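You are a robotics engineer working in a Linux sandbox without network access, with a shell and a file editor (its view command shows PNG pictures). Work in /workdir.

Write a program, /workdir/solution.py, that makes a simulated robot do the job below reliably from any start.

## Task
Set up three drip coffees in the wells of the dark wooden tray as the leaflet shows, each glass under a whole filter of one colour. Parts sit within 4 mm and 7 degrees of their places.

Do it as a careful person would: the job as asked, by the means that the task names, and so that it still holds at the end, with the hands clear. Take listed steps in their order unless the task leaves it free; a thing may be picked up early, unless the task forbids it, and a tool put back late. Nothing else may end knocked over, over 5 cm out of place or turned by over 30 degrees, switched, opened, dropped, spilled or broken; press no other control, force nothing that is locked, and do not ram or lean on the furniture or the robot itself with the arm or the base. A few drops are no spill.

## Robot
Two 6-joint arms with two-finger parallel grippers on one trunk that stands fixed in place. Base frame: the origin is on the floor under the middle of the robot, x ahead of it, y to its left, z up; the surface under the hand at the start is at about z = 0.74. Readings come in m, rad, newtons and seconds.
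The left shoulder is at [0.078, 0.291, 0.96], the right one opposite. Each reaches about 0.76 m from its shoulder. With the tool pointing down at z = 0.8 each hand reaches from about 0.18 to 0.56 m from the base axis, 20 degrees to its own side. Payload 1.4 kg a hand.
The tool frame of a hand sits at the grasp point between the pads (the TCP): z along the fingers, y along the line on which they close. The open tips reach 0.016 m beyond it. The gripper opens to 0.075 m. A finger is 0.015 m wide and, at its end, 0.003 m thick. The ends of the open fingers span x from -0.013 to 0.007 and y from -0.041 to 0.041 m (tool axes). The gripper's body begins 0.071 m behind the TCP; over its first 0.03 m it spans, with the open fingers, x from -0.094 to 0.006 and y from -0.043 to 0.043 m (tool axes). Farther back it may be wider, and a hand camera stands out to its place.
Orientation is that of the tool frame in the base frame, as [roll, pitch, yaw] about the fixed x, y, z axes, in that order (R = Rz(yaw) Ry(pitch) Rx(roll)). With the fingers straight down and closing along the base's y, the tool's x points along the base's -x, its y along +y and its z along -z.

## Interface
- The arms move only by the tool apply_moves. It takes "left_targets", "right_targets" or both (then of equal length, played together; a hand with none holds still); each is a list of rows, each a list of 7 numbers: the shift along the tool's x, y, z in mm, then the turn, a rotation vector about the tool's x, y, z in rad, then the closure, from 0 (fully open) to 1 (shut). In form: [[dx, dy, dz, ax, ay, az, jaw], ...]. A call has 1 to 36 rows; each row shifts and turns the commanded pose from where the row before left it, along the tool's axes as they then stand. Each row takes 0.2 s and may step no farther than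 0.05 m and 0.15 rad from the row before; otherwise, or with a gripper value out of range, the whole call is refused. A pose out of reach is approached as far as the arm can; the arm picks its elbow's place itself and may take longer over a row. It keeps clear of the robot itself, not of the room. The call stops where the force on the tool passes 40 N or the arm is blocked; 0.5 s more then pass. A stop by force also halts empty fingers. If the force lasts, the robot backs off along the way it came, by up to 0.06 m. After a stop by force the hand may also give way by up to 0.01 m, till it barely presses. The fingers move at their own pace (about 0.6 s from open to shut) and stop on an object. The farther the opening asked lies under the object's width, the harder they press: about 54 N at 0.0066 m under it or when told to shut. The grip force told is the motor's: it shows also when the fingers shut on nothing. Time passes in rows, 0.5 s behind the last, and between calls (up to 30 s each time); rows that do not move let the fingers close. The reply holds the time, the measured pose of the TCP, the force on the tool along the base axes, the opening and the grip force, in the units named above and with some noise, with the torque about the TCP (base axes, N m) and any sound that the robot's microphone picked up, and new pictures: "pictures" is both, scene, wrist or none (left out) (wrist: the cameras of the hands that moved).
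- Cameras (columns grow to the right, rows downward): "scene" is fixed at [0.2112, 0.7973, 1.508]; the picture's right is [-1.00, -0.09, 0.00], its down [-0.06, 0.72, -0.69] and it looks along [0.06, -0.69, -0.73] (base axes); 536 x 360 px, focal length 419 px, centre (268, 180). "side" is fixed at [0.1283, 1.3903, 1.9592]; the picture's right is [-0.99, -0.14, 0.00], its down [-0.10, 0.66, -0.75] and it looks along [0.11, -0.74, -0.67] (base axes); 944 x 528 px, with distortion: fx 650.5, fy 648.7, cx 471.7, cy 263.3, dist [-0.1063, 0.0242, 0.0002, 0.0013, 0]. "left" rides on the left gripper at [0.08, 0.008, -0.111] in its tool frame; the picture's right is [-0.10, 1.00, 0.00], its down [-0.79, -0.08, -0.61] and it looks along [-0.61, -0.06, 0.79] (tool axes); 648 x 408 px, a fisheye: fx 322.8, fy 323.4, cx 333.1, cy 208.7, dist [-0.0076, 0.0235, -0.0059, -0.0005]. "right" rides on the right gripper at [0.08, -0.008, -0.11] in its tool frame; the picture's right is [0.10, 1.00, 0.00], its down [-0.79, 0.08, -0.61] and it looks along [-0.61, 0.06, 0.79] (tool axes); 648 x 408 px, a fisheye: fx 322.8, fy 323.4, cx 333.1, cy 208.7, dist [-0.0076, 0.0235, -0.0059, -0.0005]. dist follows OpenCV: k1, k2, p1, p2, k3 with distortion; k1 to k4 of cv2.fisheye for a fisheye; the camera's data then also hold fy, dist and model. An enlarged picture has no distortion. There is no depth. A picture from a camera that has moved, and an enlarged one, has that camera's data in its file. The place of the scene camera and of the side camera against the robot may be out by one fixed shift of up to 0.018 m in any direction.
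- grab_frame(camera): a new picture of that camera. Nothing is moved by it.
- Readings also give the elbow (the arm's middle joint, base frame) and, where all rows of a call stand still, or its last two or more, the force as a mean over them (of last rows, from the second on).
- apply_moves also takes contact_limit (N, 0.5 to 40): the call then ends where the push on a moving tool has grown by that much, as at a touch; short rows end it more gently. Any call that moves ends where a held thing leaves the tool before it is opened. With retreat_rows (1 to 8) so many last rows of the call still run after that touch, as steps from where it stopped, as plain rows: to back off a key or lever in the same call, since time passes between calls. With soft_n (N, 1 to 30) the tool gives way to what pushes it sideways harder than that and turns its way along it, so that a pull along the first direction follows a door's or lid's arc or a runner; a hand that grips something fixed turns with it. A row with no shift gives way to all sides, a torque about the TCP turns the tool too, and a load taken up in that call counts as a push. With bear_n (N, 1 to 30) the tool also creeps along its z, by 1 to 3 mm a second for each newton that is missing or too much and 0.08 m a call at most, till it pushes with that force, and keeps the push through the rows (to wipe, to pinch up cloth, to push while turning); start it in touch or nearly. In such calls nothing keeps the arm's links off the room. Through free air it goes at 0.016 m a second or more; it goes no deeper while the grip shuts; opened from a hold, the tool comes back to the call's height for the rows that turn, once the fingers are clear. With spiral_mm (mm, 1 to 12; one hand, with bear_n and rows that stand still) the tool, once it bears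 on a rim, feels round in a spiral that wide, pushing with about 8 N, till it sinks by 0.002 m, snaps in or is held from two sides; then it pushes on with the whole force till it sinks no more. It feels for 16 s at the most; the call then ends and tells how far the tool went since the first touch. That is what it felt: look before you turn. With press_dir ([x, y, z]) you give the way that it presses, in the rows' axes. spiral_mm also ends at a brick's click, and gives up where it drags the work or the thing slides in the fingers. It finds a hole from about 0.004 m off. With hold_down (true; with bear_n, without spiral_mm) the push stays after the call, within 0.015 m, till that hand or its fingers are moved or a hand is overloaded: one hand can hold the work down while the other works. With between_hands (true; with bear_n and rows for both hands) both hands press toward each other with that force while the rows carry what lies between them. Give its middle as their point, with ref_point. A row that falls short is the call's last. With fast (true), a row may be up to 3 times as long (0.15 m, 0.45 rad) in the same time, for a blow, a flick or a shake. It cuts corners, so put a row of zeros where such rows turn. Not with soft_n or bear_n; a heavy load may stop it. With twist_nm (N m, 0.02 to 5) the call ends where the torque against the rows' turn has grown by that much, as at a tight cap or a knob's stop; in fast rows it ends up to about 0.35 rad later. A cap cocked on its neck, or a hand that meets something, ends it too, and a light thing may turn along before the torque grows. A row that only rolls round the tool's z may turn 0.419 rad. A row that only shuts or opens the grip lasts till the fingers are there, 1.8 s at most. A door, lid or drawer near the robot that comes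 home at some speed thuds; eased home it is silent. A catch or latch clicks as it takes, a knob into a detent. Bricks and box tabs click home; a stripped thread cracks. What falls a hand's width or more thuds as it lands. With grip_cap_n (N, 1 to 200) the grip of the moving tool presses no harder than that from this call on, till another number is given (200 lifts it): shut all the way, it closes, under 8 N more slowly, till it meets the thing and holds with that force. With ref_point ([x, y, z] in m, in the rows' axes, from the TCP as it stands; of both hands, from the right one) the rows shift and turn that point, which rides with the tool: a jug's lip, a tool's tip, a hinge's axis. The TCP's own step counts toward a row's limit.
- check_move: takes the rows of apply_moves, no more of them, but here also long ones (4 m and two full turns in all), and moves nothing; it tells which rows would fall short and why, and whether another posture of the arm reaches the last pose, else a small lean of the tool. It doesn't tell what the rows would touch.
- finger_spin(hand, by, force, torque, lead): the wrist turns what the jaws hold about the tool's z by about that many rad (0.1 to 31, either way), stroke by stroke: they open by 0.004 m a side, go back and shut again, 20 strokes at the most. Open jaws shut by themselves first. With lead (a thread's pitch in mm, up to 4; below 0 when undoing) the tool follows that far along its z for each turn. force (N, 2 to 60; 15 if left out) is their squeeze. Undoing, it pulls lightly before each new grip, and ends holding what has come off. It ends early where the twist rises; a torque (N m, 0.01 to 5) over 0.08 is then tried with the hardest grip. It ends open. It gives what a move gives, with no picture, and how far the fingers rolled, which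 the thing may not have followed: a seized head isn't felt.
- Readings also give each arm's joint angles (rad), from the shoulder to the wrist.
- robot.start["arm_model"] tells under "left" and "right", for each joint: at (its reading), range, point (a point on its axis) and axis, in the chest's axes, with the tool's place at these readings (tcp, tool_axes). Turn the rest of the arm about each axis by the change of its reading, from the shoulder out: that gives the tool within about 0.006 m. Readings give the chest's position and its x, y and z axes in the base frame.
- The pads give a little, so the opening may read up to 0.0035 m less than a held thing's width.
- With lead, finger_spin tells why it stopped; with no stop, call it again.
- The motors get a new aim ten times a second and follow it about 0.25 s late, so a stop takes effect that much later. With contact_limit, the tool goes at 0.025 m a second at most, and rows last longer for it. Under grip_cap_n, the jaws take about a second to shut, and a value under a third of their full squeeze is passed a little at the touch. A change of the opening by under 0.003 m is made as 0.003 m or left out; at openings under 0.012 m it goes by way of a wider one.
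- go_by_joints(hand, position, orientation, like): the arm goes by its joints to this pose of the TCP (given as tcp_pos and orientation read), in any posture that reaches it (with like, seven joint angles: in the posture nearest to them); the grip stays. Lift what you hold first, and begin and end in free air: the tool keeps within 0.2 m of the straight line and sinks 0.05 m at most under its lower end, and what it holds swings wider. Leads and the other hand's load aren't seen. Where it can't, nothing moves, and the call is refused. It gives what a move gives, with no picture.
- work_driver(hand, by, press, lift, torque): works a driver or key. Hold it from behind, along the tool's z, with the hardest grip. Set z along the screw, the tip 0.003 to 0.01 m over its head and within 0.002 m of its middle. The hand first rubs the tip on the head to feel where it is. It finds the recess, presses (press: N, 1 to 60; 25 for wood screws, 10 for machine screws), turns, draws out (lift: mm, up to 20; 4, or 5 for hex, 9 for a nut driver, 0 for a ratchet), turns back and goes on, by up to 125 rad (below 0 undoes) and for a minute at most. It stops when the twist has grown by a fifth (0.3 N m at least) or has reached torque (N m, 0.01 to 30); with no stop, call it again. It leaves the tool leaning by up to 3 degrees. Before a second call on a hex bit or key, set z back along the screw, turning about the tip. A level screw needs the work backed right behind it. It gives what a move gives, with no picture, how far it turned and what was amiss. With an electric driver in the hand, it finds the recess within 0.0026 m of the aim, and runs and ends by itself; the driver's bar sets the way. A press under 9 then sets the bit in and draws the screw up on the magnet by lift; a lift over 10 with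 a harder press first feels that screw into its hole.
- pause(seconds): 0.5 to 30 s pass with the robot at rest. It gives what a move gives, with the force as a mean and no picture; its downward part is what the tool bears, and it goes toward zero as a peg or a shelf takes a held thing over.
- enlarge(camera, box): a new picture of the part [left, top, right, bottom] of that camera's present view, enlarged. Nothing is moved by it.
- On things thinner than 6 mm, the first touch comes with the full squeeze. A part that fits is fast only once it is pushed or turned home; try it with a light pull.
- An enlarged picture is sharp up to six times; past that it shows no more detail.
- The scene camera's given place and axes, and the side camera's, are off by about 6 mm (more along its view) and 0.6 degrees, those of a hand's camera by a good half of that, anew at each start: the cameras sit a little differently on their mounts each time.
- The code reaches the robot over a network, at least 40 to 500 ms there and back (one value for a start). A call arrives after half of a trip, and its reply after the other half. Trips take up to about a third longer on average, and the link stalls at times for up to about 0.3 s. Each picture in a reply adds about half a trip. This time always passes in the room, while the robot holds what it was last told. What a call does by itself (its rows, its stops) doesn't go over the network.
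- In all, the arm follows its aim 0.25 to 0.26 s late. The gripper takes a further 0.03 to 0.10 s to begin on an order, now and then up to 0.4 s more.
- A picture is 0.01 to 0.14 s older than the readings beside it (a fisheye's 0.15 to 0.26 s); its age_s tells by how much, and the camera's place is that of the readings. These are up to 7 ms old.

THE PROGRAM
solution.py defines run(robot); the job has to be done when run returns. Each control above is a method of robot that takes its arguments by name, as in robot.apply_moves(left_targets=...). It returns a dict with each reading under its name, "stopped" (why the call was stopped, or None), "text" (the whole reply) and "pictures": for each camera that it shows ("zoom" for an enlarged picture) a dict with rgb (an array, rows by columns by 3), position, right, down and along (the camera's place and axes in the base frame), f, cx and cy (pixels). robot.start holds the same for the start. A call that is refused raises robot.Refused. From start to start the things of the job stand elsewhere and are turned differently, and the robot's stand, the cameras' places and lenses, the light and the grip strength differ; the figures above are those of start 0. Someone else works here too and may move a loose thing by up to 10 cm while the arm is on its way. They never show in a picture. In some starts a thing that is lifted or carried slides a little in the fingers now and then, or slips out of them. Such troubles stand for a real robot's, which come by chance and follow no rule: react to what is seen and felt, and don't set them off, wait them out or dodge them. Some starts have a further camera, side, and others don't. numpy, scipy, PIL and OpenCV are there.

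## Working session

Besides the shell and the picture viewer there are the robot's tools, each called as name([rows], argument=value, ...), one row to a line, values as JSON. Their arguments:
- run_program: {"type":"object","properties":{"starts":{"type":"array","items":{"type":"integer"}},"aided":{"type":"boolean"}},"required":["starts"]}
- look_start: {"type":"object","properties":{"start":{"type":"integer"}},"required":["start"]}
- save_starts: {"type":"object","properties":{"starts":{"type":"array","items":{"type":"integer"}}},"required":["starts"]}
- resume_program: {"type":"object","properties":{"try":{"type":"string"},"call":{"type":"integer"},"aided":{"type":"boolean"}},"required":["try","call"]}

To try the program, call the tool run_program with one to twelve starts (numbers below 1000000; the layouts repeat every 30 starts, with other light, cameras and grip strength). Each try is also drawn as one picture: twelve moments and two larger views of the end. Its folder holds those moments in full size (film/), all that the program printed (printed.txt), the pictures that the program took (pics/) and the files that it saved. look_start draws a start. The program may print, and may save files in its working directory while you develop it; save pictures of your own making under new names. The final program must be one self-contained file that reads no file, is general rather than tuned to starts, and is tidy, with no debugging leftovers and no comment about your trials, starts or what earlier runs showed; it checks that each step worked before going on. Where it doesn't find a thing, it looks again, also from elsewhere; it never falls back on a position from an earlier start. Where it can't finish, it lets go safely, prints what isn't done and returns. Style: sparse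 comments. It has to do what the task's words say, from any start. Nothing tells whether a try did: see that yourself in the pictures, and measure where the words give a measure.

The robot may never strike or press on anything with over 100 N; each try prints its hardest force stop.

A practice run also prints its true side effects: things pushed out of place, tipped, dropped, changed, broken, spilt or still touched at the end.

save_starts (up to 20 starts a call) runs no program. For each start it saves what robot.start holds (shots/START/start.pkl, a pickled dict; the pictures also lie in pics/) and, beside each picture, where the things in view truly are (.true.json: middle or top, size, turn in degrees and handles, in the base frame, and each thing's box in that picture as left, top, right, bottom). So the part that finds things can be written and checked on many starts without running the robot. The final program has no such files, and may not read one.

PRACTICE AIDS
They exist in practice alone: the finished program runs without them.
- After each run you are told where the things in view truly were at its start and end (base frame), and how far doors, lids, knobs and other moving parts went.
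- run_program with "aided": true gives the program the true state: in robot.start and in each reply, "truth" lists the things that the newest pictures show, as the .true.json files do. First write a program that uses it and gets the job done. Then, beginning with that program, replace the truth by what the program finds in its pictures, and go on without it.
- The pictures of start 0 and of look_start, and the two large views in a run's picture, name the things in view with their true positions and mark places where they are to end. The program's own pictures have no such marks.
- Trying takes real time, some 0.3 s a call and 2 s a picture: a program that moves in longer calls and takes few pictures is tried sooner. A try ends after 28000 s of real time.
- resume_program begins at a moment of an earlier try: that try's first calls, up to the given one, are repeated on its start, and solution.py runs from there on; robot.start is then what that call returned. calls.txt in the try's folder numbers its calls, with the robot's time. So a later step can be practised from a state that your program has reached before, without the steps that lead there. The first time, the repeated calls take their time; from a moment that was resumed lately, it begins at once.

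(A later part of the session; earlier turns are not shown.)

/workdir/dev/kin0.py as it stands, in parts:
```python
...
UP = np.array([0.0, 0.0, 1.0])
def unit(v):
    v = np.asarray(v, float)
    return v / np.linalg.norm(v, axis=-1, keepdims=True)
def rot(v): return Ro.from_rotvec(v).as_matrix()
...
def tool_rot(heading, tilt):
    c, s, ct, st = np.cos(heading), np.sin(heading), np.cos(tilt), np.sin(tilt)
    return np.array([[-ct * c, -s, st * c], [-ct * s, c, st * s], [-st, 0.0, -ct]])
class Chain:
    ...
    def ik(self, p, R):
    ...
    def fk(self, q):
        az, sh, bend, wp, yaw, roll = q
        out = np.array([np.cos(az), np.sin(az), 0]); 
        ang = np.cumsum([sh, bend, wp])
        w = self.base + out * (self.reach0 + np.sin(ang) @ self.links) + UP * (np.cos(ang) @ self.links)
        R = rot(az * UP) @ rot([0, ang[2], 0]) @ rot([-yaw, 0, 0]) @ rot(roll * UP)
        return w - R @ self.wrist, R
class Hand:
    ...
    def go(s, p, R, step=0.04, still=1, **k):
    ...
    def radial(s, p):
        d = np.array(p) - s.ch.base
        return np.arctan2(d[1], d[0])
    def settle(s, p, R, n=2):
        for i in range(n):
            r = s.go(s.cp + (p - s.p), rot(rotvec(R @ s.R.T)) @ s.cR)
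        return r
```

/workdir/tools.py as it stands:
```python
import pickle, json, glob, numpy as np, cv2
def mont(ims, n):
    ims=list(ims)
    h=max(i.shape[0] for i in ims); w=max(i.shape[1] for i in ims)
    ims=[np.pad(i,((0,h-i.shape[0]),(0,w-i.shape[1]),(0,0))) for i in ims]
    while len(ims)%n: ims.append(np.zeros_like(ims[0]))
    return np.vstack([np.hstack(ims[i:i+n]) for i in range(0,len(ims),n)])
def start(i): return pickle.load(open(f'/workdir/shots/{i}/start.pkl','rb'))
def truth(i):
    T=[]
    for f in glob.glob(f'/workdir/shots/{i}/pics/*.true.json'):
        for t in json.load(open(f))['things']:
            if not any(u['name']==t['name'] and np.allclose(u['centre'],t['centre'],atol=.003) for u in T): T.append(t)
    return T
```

View /workdir/v/a.png

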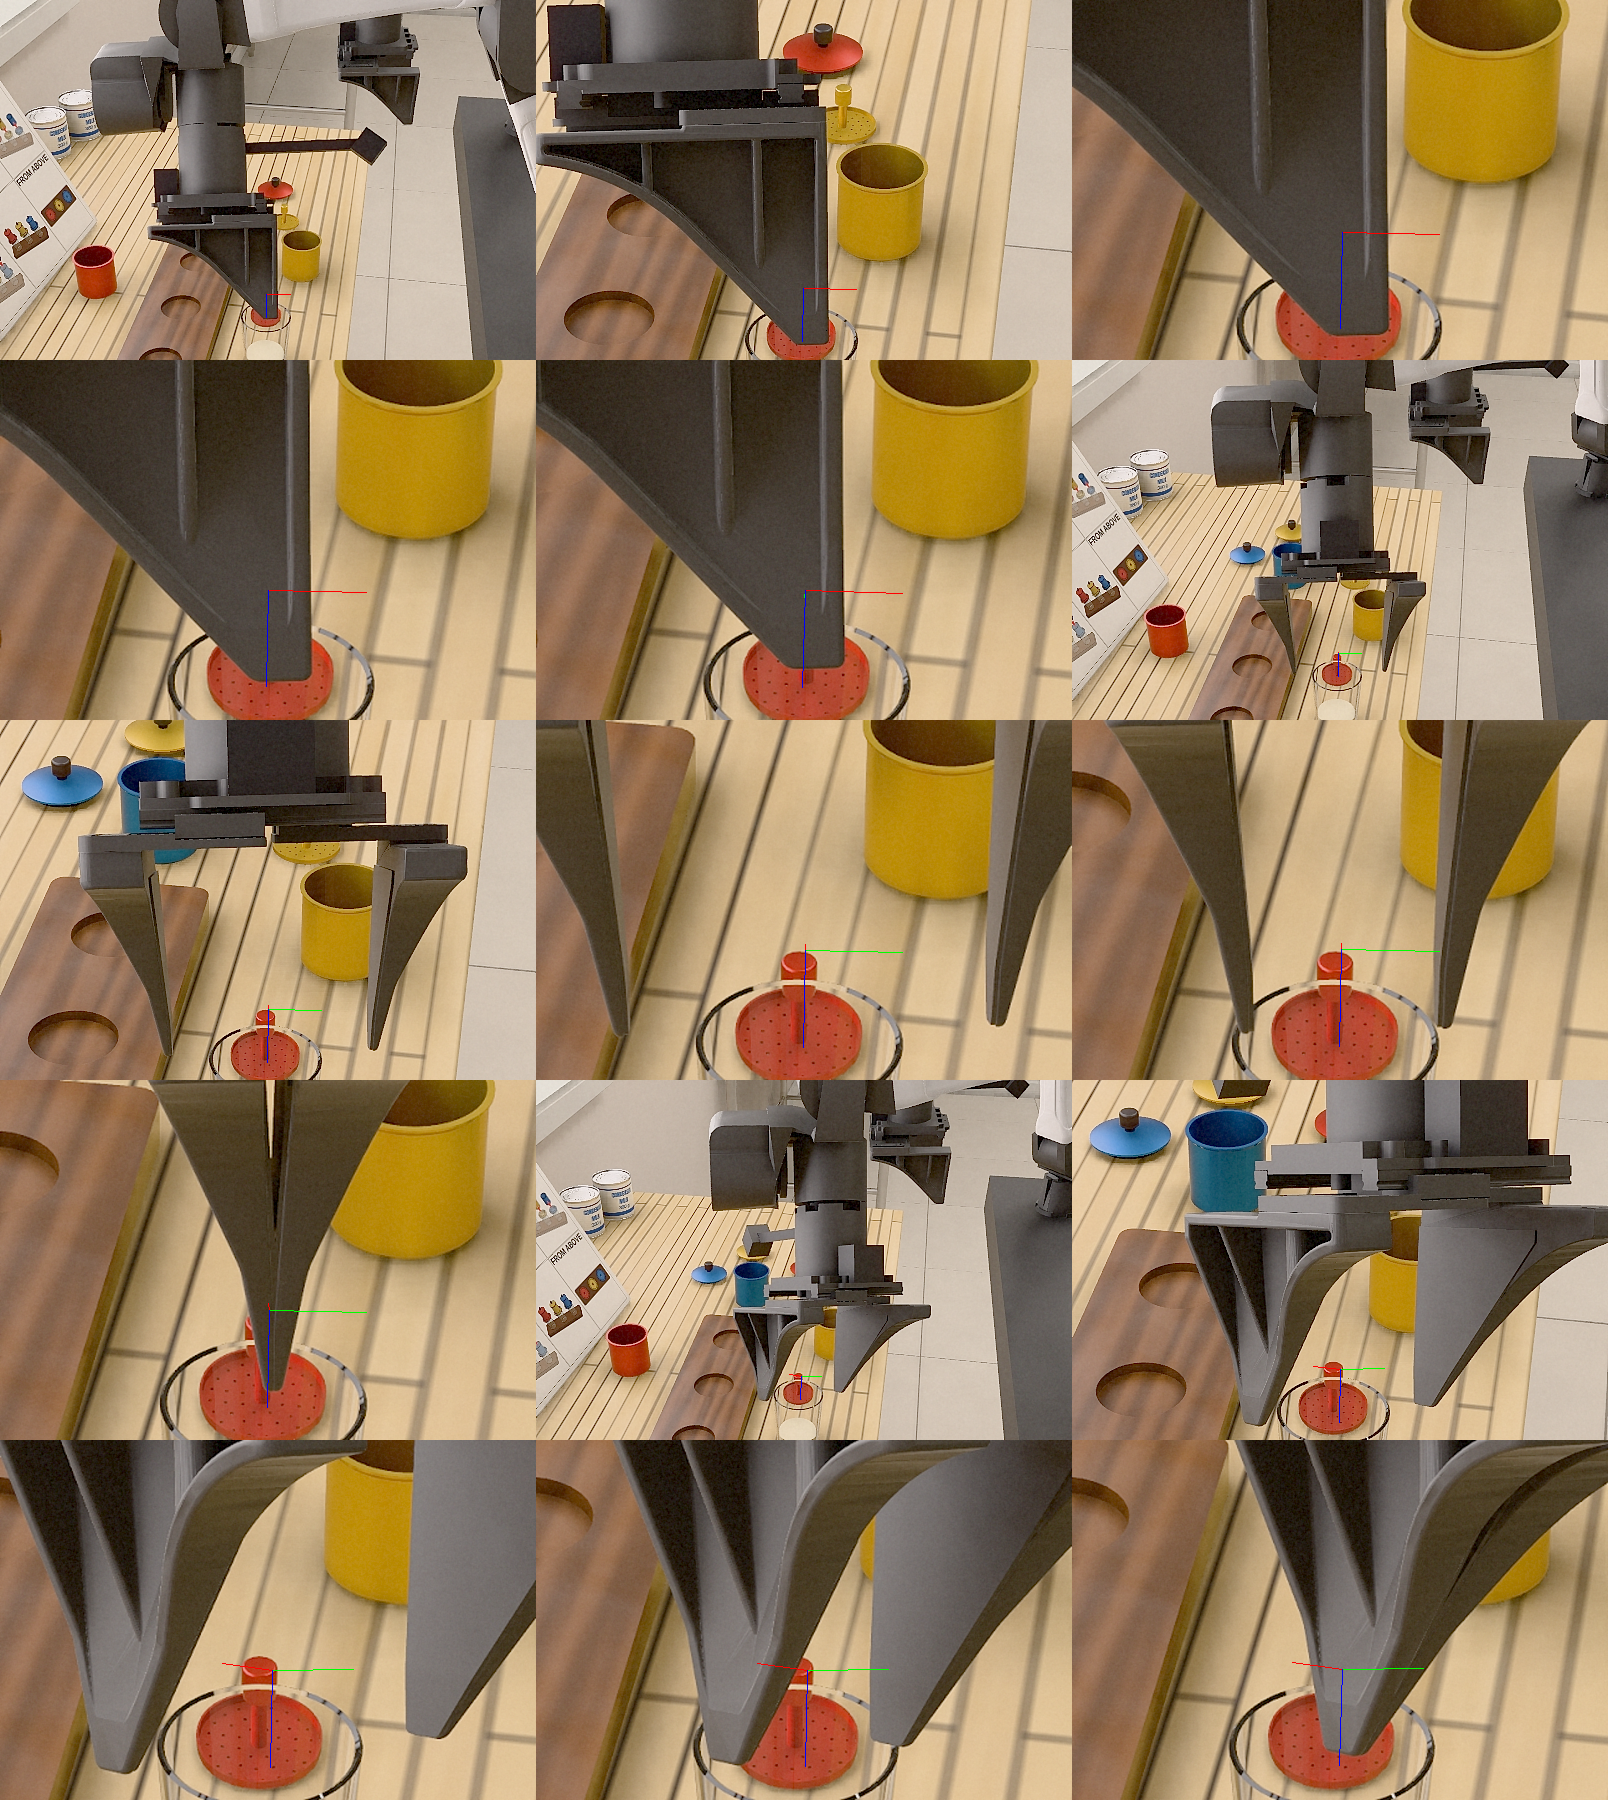

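```bash
cd /workdir; cat dev/kin0.py > solution.py; cat >> solution.py <<'EOF'
def run(robot):
    L=Hand(robot,'left'); Rr=Hand(robot,'right'); sc=robot.start['pictures']['scene']; out=[]
    T=robot.start['truth']
    print(type(T), T[0] if isinstance(T,list) else list(T))
    def zoom(H,X,w,tag):
        d=X-sc['position']; z=d@sc['along']; u=sc['cx']+sc['f']*(d@sc['right'])/z; v=sc['cy']+sc['f']*(d@sc['down'])/z
        k=sc['f']/z*w/2
        b=[int(np.clip(u-k,0,535)),int(np.clip(v-k*.67,0,359)),int(np.clip(u+k,1,536)),int(np.clip(v+k*.67,1,360))]
        r=robot.enlarge(camera='scene',box=b); out.append(dict(tag=tag,pic=r['pictures']['zoom'],p=H.p,R=H.R,op=H.r[H.name+'_opening'],truth=r.get('truth')))
    def wr(H,tag,z=True):
        r=robot.grab_frame(camera=H.name); out.append(dict(tag=tag,pic=r['pictures'][H.name],p=H.p,R=H.R,op=H.r[H.name+'_opening'],truth=r.get('truth')))
        if z:
            r=robot.enlarge(camera=H.name,box=[173,60,493,262]); out.append(dict(tag=tag+'z',pic=r['pictures']['zoom'],p=H.p,R=H.R,op=H.r[H.name+'_opening'],truth=r.get('truth')))
    Rr.go([.3,-.3,1.0],tool_rot(0,.3))
    for H,name,xy,z in ((L,'press',(0.407,0.396),0.778),(L,'plate',(0.413,0.524),0.789),(L,'chamber',(0.393,0.003),0.782),(Rr,'lid',(0.465,-0.235),0.773),(L,'glass',(0.412,0.218),0.803)):
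        p=np.array([*xy,z]); R=tool_rot(H.radial(p),.3); H.jaw=0.
        H.go(p+UP*.18,R); H.settle(p+UP*.18,R,1); wr(H,name+'_high',False)
        H.go(H.cp-UP*.13,H.cR); H.settle(p+UP*.05,R); wr(H,name+'_near')
        H.go(H.cp-UP*.05,H.cR,step=.015); H.settle(p,R); wr(H,name+'_at'); zoom(H,p,.16,name+'_at')
        H.jaw=1.; H.go(H.cp,H.cR,still=6,grip_cap_n=20); print(name,H.r[H.name+'_opening'],H.r[H.name+'_gripper_force'],H.p-p)
        cp,cR=H.cp.copy(),H.cR.copy()
        H.go(H.cp+UP*.16,H.cR,step=.025,still=3); wr(H,name+'_held'); print([t for t in out[-2]['truth'] if name in t['name'] and t['centre'][2]>.83],H.p)
        if name!='glass':
            s=np.array([0.38,0.42,1.0]) if H is L else np.array([.36,-.1,.97])
            if H is Rr: L.go([.25,.5,1.0],tool_rot(.7,.3))
            for extra in (0,.4):
                v=unit(s-sc['position']); zz=unit(-UP-v*(v@-UP)); zz=rot(np.cross(zz,-v)*extra)@zz; v=unit(v-zz*(v@zz))
                Rs=np.array([v,np.cross(zz,v),zz]).T@rot([0,-.3,0])
                q,m=H.ch.ik(s,Rs); print(q,m)
                if (q<H.ch.lo).any() or (q>H.ch.hi).any(): continue
                H.go(s,Rs,still=3); zoom(H,H.p+zz*.01,.11,name+'_side')
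        H.go(cp+UP*.16,cR); H.go(cp+UP*.02,cR,step=.025); H.go(cp-UP*.002,cR,step=.005,still=2)
        H.jaw=0.; H.go(H.cp,H.cR,still=4); H.go(H.cp+UP*.18,H.cR)
    pickle.dump(out,open('obj.pkl','wb'))
EOF
```

```text
(no output)
```

run_program(starts=[5], aided=true)

```text
start 5: the program ran to its end; ended at 169 s after 127 calls; force stops 0; side effects: none; picture: runs/007_start5/film.png
truly, at the start (base frame, m): coffee tray middle [0.541, 0.14, 0.749], turned -89.0 degrees; coffee glass middle [0.412, 0.218, 0.779], turned -132.0 degrees; red filter plate middle [0.533, 0.519, 0.772], turned -93.0 degrees; red filter chamber middle [0.677, 0.094, 0.768], turned -71.0 degrees; red filter press middle [0.427, 0.118, 0.756], turned -59.0 degrees; red filter lid middle [0.465, -0.235, 0.754], turned 65.0 degrees; coffee glass middle [0.535, 0.399, 0.779], turned 143.0 degrees; gold filter plate middle [0.653, 0.513, 0.772], turned -93.0 degrees; gold filter chamber middle [0.393, 0.003, 0.768], turned 5.0 degrees; gold filter press middle [0.436, -0.136, 0.756], turned 66.0 degrees; gold filter lid middle [0.572, -0.283, 0.754], turned 125.0 degrees; coffee glass middle [0.677, 0.412, 0.779], turned 154.0 degrees; blue filter plate middle [0.413, 0.524, 0.772], turned -93.0 degrees; blue filter chamber middle [0.541, -0.12, 0.768], turned -82.0 degrees; blue filter press middle [0.407, 0.396, 0.756], turned -19.0 degrees; blue filter lid middle [0.631, -0.186, 0.754], turned -1.0 degrees
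truly, at the end (base frame, m): coffee tray middle [0.541, 0.14, 0.749], turned -89.0 degrees; coffee glass middle [0.41, 0.22, 0.779], turned -131.0 degrees; red filter plate middle [0.535, 0.499, 0.772], turned -86.0 degrees; red filter chamber middle [0.677, 0.094, 0.768], turned -71.0 degrees; red filter press middle [0.427, 0.118, 0.756], turned -59.0 degrees; red filter lid middle [0.468, -0.235, 0.754], turned 66.0 degrees; coffee glass middle [0.535, 0.399, 0.779], turned 143.0 degrees; gold filter plate middle [0.654, 0.508, 0.772], turned -85.0 degrees; gold filter chamber middle [0.405, 0.012, 0.768], turned 4.0 degrees; gold filter press middle [0.436, -0.136, 0.756], turned 66.0 degrees; gold filter lid middle [0.572, -0.283, 0.754], turned 125.0 degrees; coffee glass middle [0.677, 0.412, 0.779], turned 154.0 degrees; blue filter plate middle [0.418, 0.531, 0.756], turned -75.0 degrees; blue filter chamber middle [0.541, -0.12, 0.768], turned -82.0 degrees; blue filter press middle [0.413, 0.392, 0.756], turned -17.0 degrees; blue filter lid middle [0.631, -0.186, 0.754], turned -1.0 degrees
<class 'list'> {'name': 'coffee tray', 'centre': [0.541, 0.14, 0.749], 'size': [0.36, 0.11, 0.018], 'yaw': -89.0, 'tilt': 0, 'foot_top_z': [0.74, 0.758]}
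press 0.0108 27.6 [-0.0016 -0.0014 -0.0028]
[{'name': 'blue filter press', 'centre': [0.406, 0.391, 0.909], 'size': [0.049, 0.049, 0.033], 'yaw': -18.0, 'tilt': 2, 'foot_top_z': [0.891, 0.927]}] [0.4037 0.3946 0.9274]
[ 0.04478056  0.28143774  1.30807365  1.68530303  0.91649434 -1.73811469] 0.10647133210426873
[-0.08418238  0.49827362  1.28610974  2.09225759  1.23419304 -2.33464306] 0.10304921539658357
plate 0.0155 14.2 [-0.0077  0.0166  0.0032]
[{'name': 'blue filter plate', 'centre': [0.41, 0.521, 0.915], 'size': [0.082, 0.082, 0.016], 'yaw': -75.0, 'tilt': 80, 'foot_top_z': [0.871, 0.959]}] [0.4075 0.5185 0.9296]
[ 0.04478056  0.28143774  1.30807365  1.68530303  0.91649434 -1.73811469] 0.10647133210426873
[-0.08418238  0.49827362  1.28610974  2.09225759  1.23419304 -2.33464306] 0.10304921539658357
chamber 0.056 16.9 [ 0.0012  0.001  -0.0024]
[{'name': 'gold filter chamber', 'centre': [0.399, 0.011, 0.916], 'size': [0.058, 0.059, 0.056], 'yaw': 3.0, 'tilt': 2, 'foot_top_z': [0.887, 0.945]}] [0.3923 0.0063 0.928 ]
[ 0.04478056  0.28143774  1.30807365  1.68530303  0.91649434 -1.73811469] 0.10647133210426873
[-0.08418238  0.49827362  1.28610974  2.09225759  1.23419304 -2.33464306] 0.10304921539658357
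lid 0.0139 16.7 [-0.0011  0.0009 -0.0011]
[{'name': 'red filter lid', 'centre': [0.463, -0.238, 0.899], 'size': [0.062, 0.062, 0.028], 'yaw': 65.0, 'tilt': 2, 'foot_top_z': [0.883, 0.914]}] [ 0.4621 -0.2358  0.9177]
[ 0.40686676  0.1509342   1.50766679  1.21434824  0.62504685 -1.13103711] 0.13978567224988903
[ 0.24008115  0.10623051  1.7223763   0.98534687  1.04238775 -1.19584754] 0.17978166107763793
glass 0.0587 17.3 [-0.001  -0.0003 -0.0017]
[{'name': 'coffee glass', 'centre': [0.406, 0.221, 0.924], 'size': [0.06, 0.062, 0.078], 'yaw': -132.0, 'tilt': 3, 'foot_top_z': [0.883, 0.965]}] [0.4073 0.2178 0.9459]
```

```bash
cd /workdir; d=$(ls -d runs/* | tail -1); python3 -c "
from tools import *
D=pickle.load(open('$d/obj.pkl','rb'))
def im(d):
    i=d['pic']['rgb'][:,:,::-1].copy(); cv2.putText(i,d['tag'],(5,20),0,.6,(0,255,0),2); return i
cv2.imwrite('v/a.png',mont([im(d) for d in D if d['pic']['rgb'].shape[1]==536],3))
cv2.imwrite('v/b.png',mont([im(d) for d in D if d['pic']['rgb'].shape[1]!=536 and d['tag'].endswith('z')],3))
print([(d['tag'],d['pic']['rgb'].shape,d['pic']['f'],d['pic']['cx'],d['pic']['cy']) for d in D[:5]])
for d in D[1:3]: print({k:v for k,v in d['pic'].items() if k!='rgb'})
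"
```

```text
[('press_high', (408, 648, 3), 322.8, 333.1, 208.7), ('press_near', (408, 648, 3), 322.8, 333.1, 208.7), ('press_nearz', (648, 648, 3), 551.5, 324.1, 424.0), ('press_at', (408, 648, 3), 322.8, 333.1, 208.7), ('press_atz', (648, 648, 3), 551.5, 324.1, 424.0)]
{'position': array([0.2983, 0.3751, 0.9088]), 'right': array([-0.1696,  0.985 ,  0.0294]), 'down': array([0.5724, 0.0741, 0.8166]), 'along': array([ 0.8023,  0.1553, -0.5764]), 'f': 322.8, 'cx': 333.1, 'cy': 208.7, 'fy': 323.4, 'dist': array([-0.0076,  0.0235, -0.0059, -0.0005]), 'model': 'fisheye', 'age_s': 0.225}
{'position': array([0.2983, 0.3751, 0.9088]), 'right': array([-0.1696,  0.985 ,  0.0294]), 'down': array([0.5724, 0.0741, 0.8166]), 'along': array([ 0.8023,  0.1553, -0.5764]), 'f': 551.5, 'cx': 324.1, 'cy': 424.0, 'age_s': 0.239}
```

View /workdir/v/a.png

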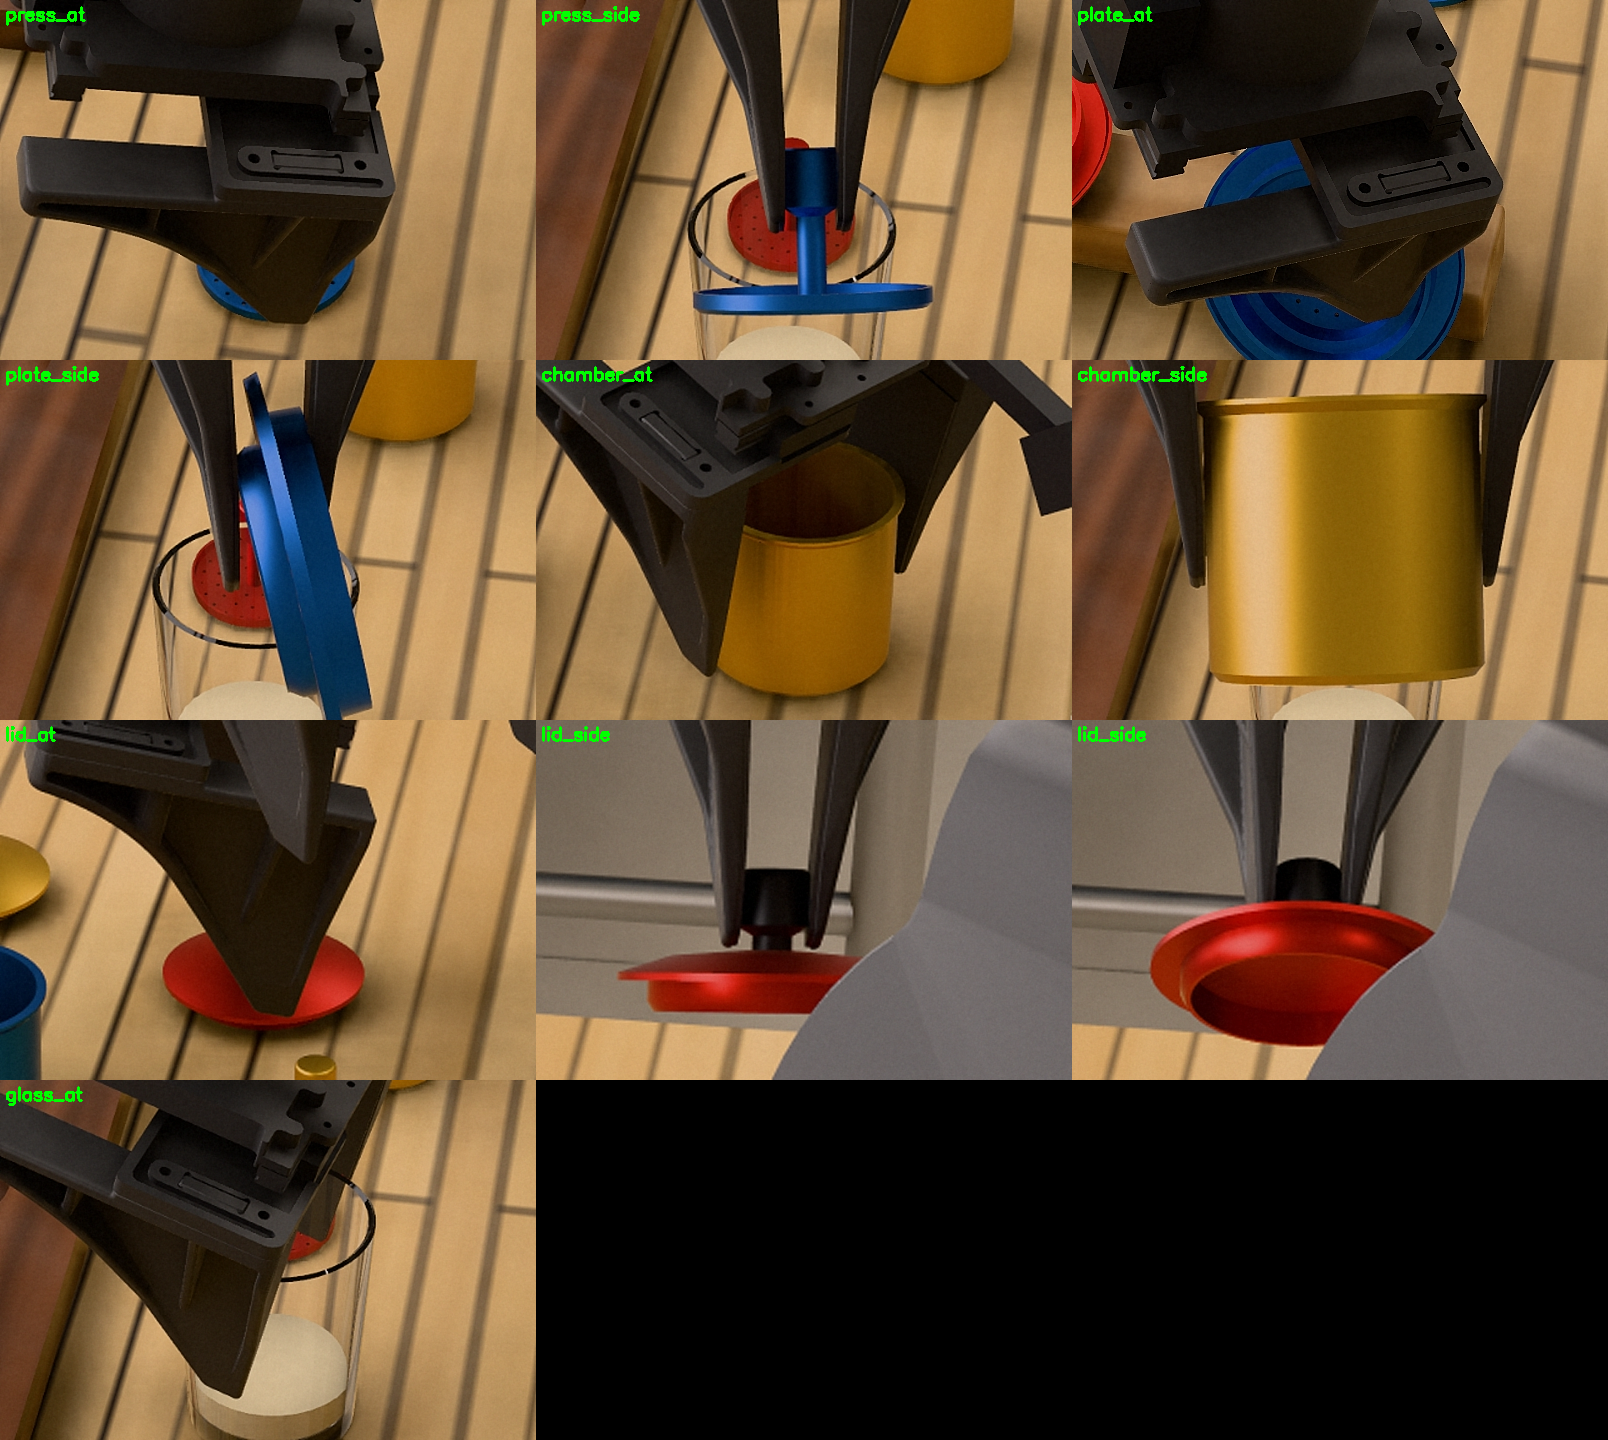

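View /workdir/v/b.png

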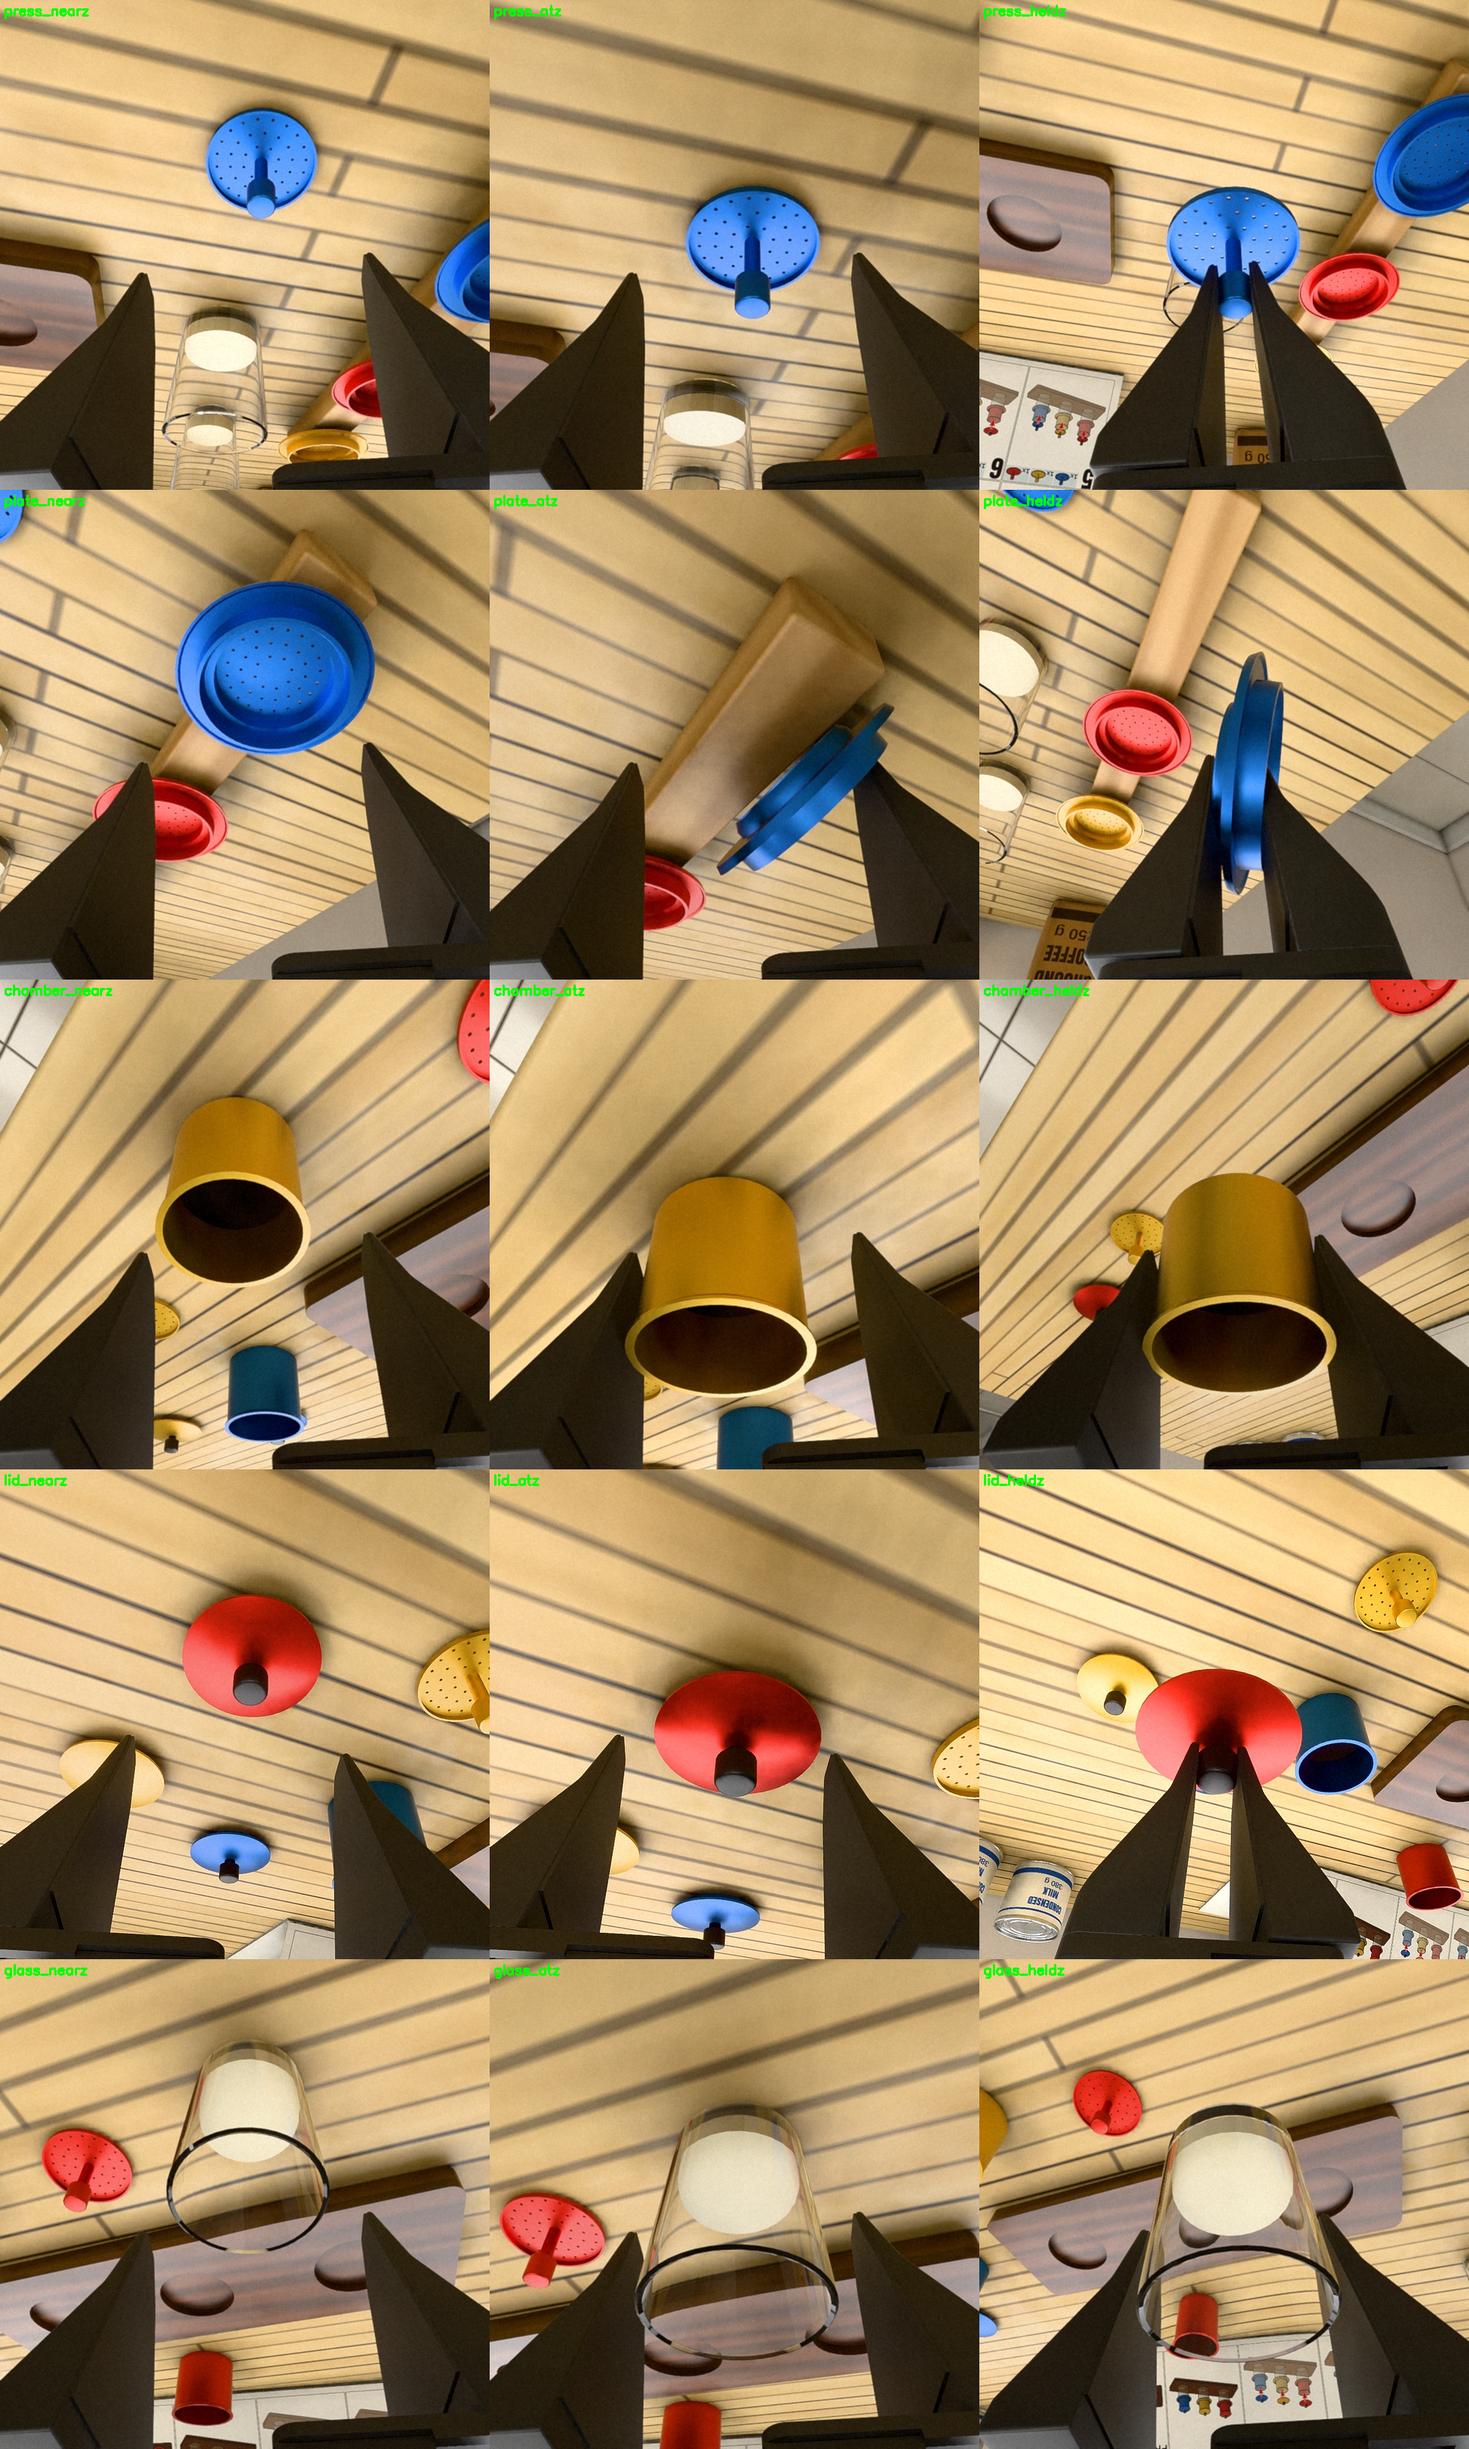

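```bash
cd /workdir; cat dev/kin0.py > solution.py; cat >> solution.py <<'EOF'
def run(robot):
    L=Hand(robot,'left'); Rr=Hand(robot,'right'); out=[]; log=[]
    T=robot.start['truth']; rs=np.random.RandomState(int(T[0]['centre'][0]*1000))
    def rec(H,tag,pic): out.append(dict(tag=tag,hand=H.name,pic=pic,p=H.p,R=H.R,cp=H.cp,cR=H.cR,op=H.r[H.name+'_opening'],q=H.r[H.name+'_joint angles']))
    def zoom(H,tag,box): 
        r=robot.enlarge(camera=H.name,box=box); rec(H,tag,r['pictures']['zoom'])
    for H,O in ((L,Rr),(Rr,L)):
        s=1 if H is L else -1
        O.go([.2,-s*.55,1.02],tool_rot(-s*1.,.3))
        for j in (0.,.5,.85):
            H.jaw=j; H.go(H.cp,H.cR,still=4); zoom(H,'finger',[173,60,493,262])
        H.jaw=0.
        things=[t for t in T if s*t['centre'][1]>-.08]
        n=0
        for it in range(200):
            t=things[rs.randint(len(things))]
            p=np.array([*t['centre'][:2],rs.uniform(.865,.97)])+rs.uniform(-.03,.03,3)*[1,1,0]
            if p[0]>T[0]['centre'][0]+.1 and abs(p[1]-T[0]['centre'][1])<.3: continue
            R=tool_rot(H.radial(p)+rs.uniform(-.8,.8),rs.uniform(0,.8))
            q,m=H.ch.ik(p,R)
            if m<.01 or (q<H.ch.lo+.1).any() or (q>H.ch.hi-.1).any(): continue
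            q0=H.ch.ik(H.cp,H.cR)[0]
            for k in (.33,.66,1):
                pp,RR=H.ch.fk(q0+(q-q0)*k)
                if k<1: pp[2]=max(pp[2],.9)
                H.go(pp,RR,still=0 if k<1 else 3)
                log.append((H.name,H.cp,H.cR,H.p,H.R,k))
            zoom(H,'wide',[93,20,573,320])
            zoom(H,'mid',[173,60,493,262])
            n+=1
            if n==12: break
        H.go(H.cp*[1,1,0]+UP*1.,tool_rot(H.radial(H.cp),.5)) if False else None
        q0=H.ch.ik(H.cp,H.cR)[0]; q=H.ch.ik(np.array([.3,s*.35,1.02]),tool_rot(0,.4))[0]
        for k in (.5,1): H.go(*H.ch.fk(q0+(q-q0)*k))
    for box in ([0,0,648,408],[0,0,324,204],[233,60,433,260],[233,0,433,125],[133,0,533,200]):
        zoom(H,'test',box); p=out[-1]['pic']; print(box,p['rgb'].shape,p['f'],p['cx'],p['cy'],p['along'])
    pickle.dump(dict(views=out,log=log,truth=T,start=robot.start),open('cal.pkl','wb'))
EOF
```

```text
(no output)
```

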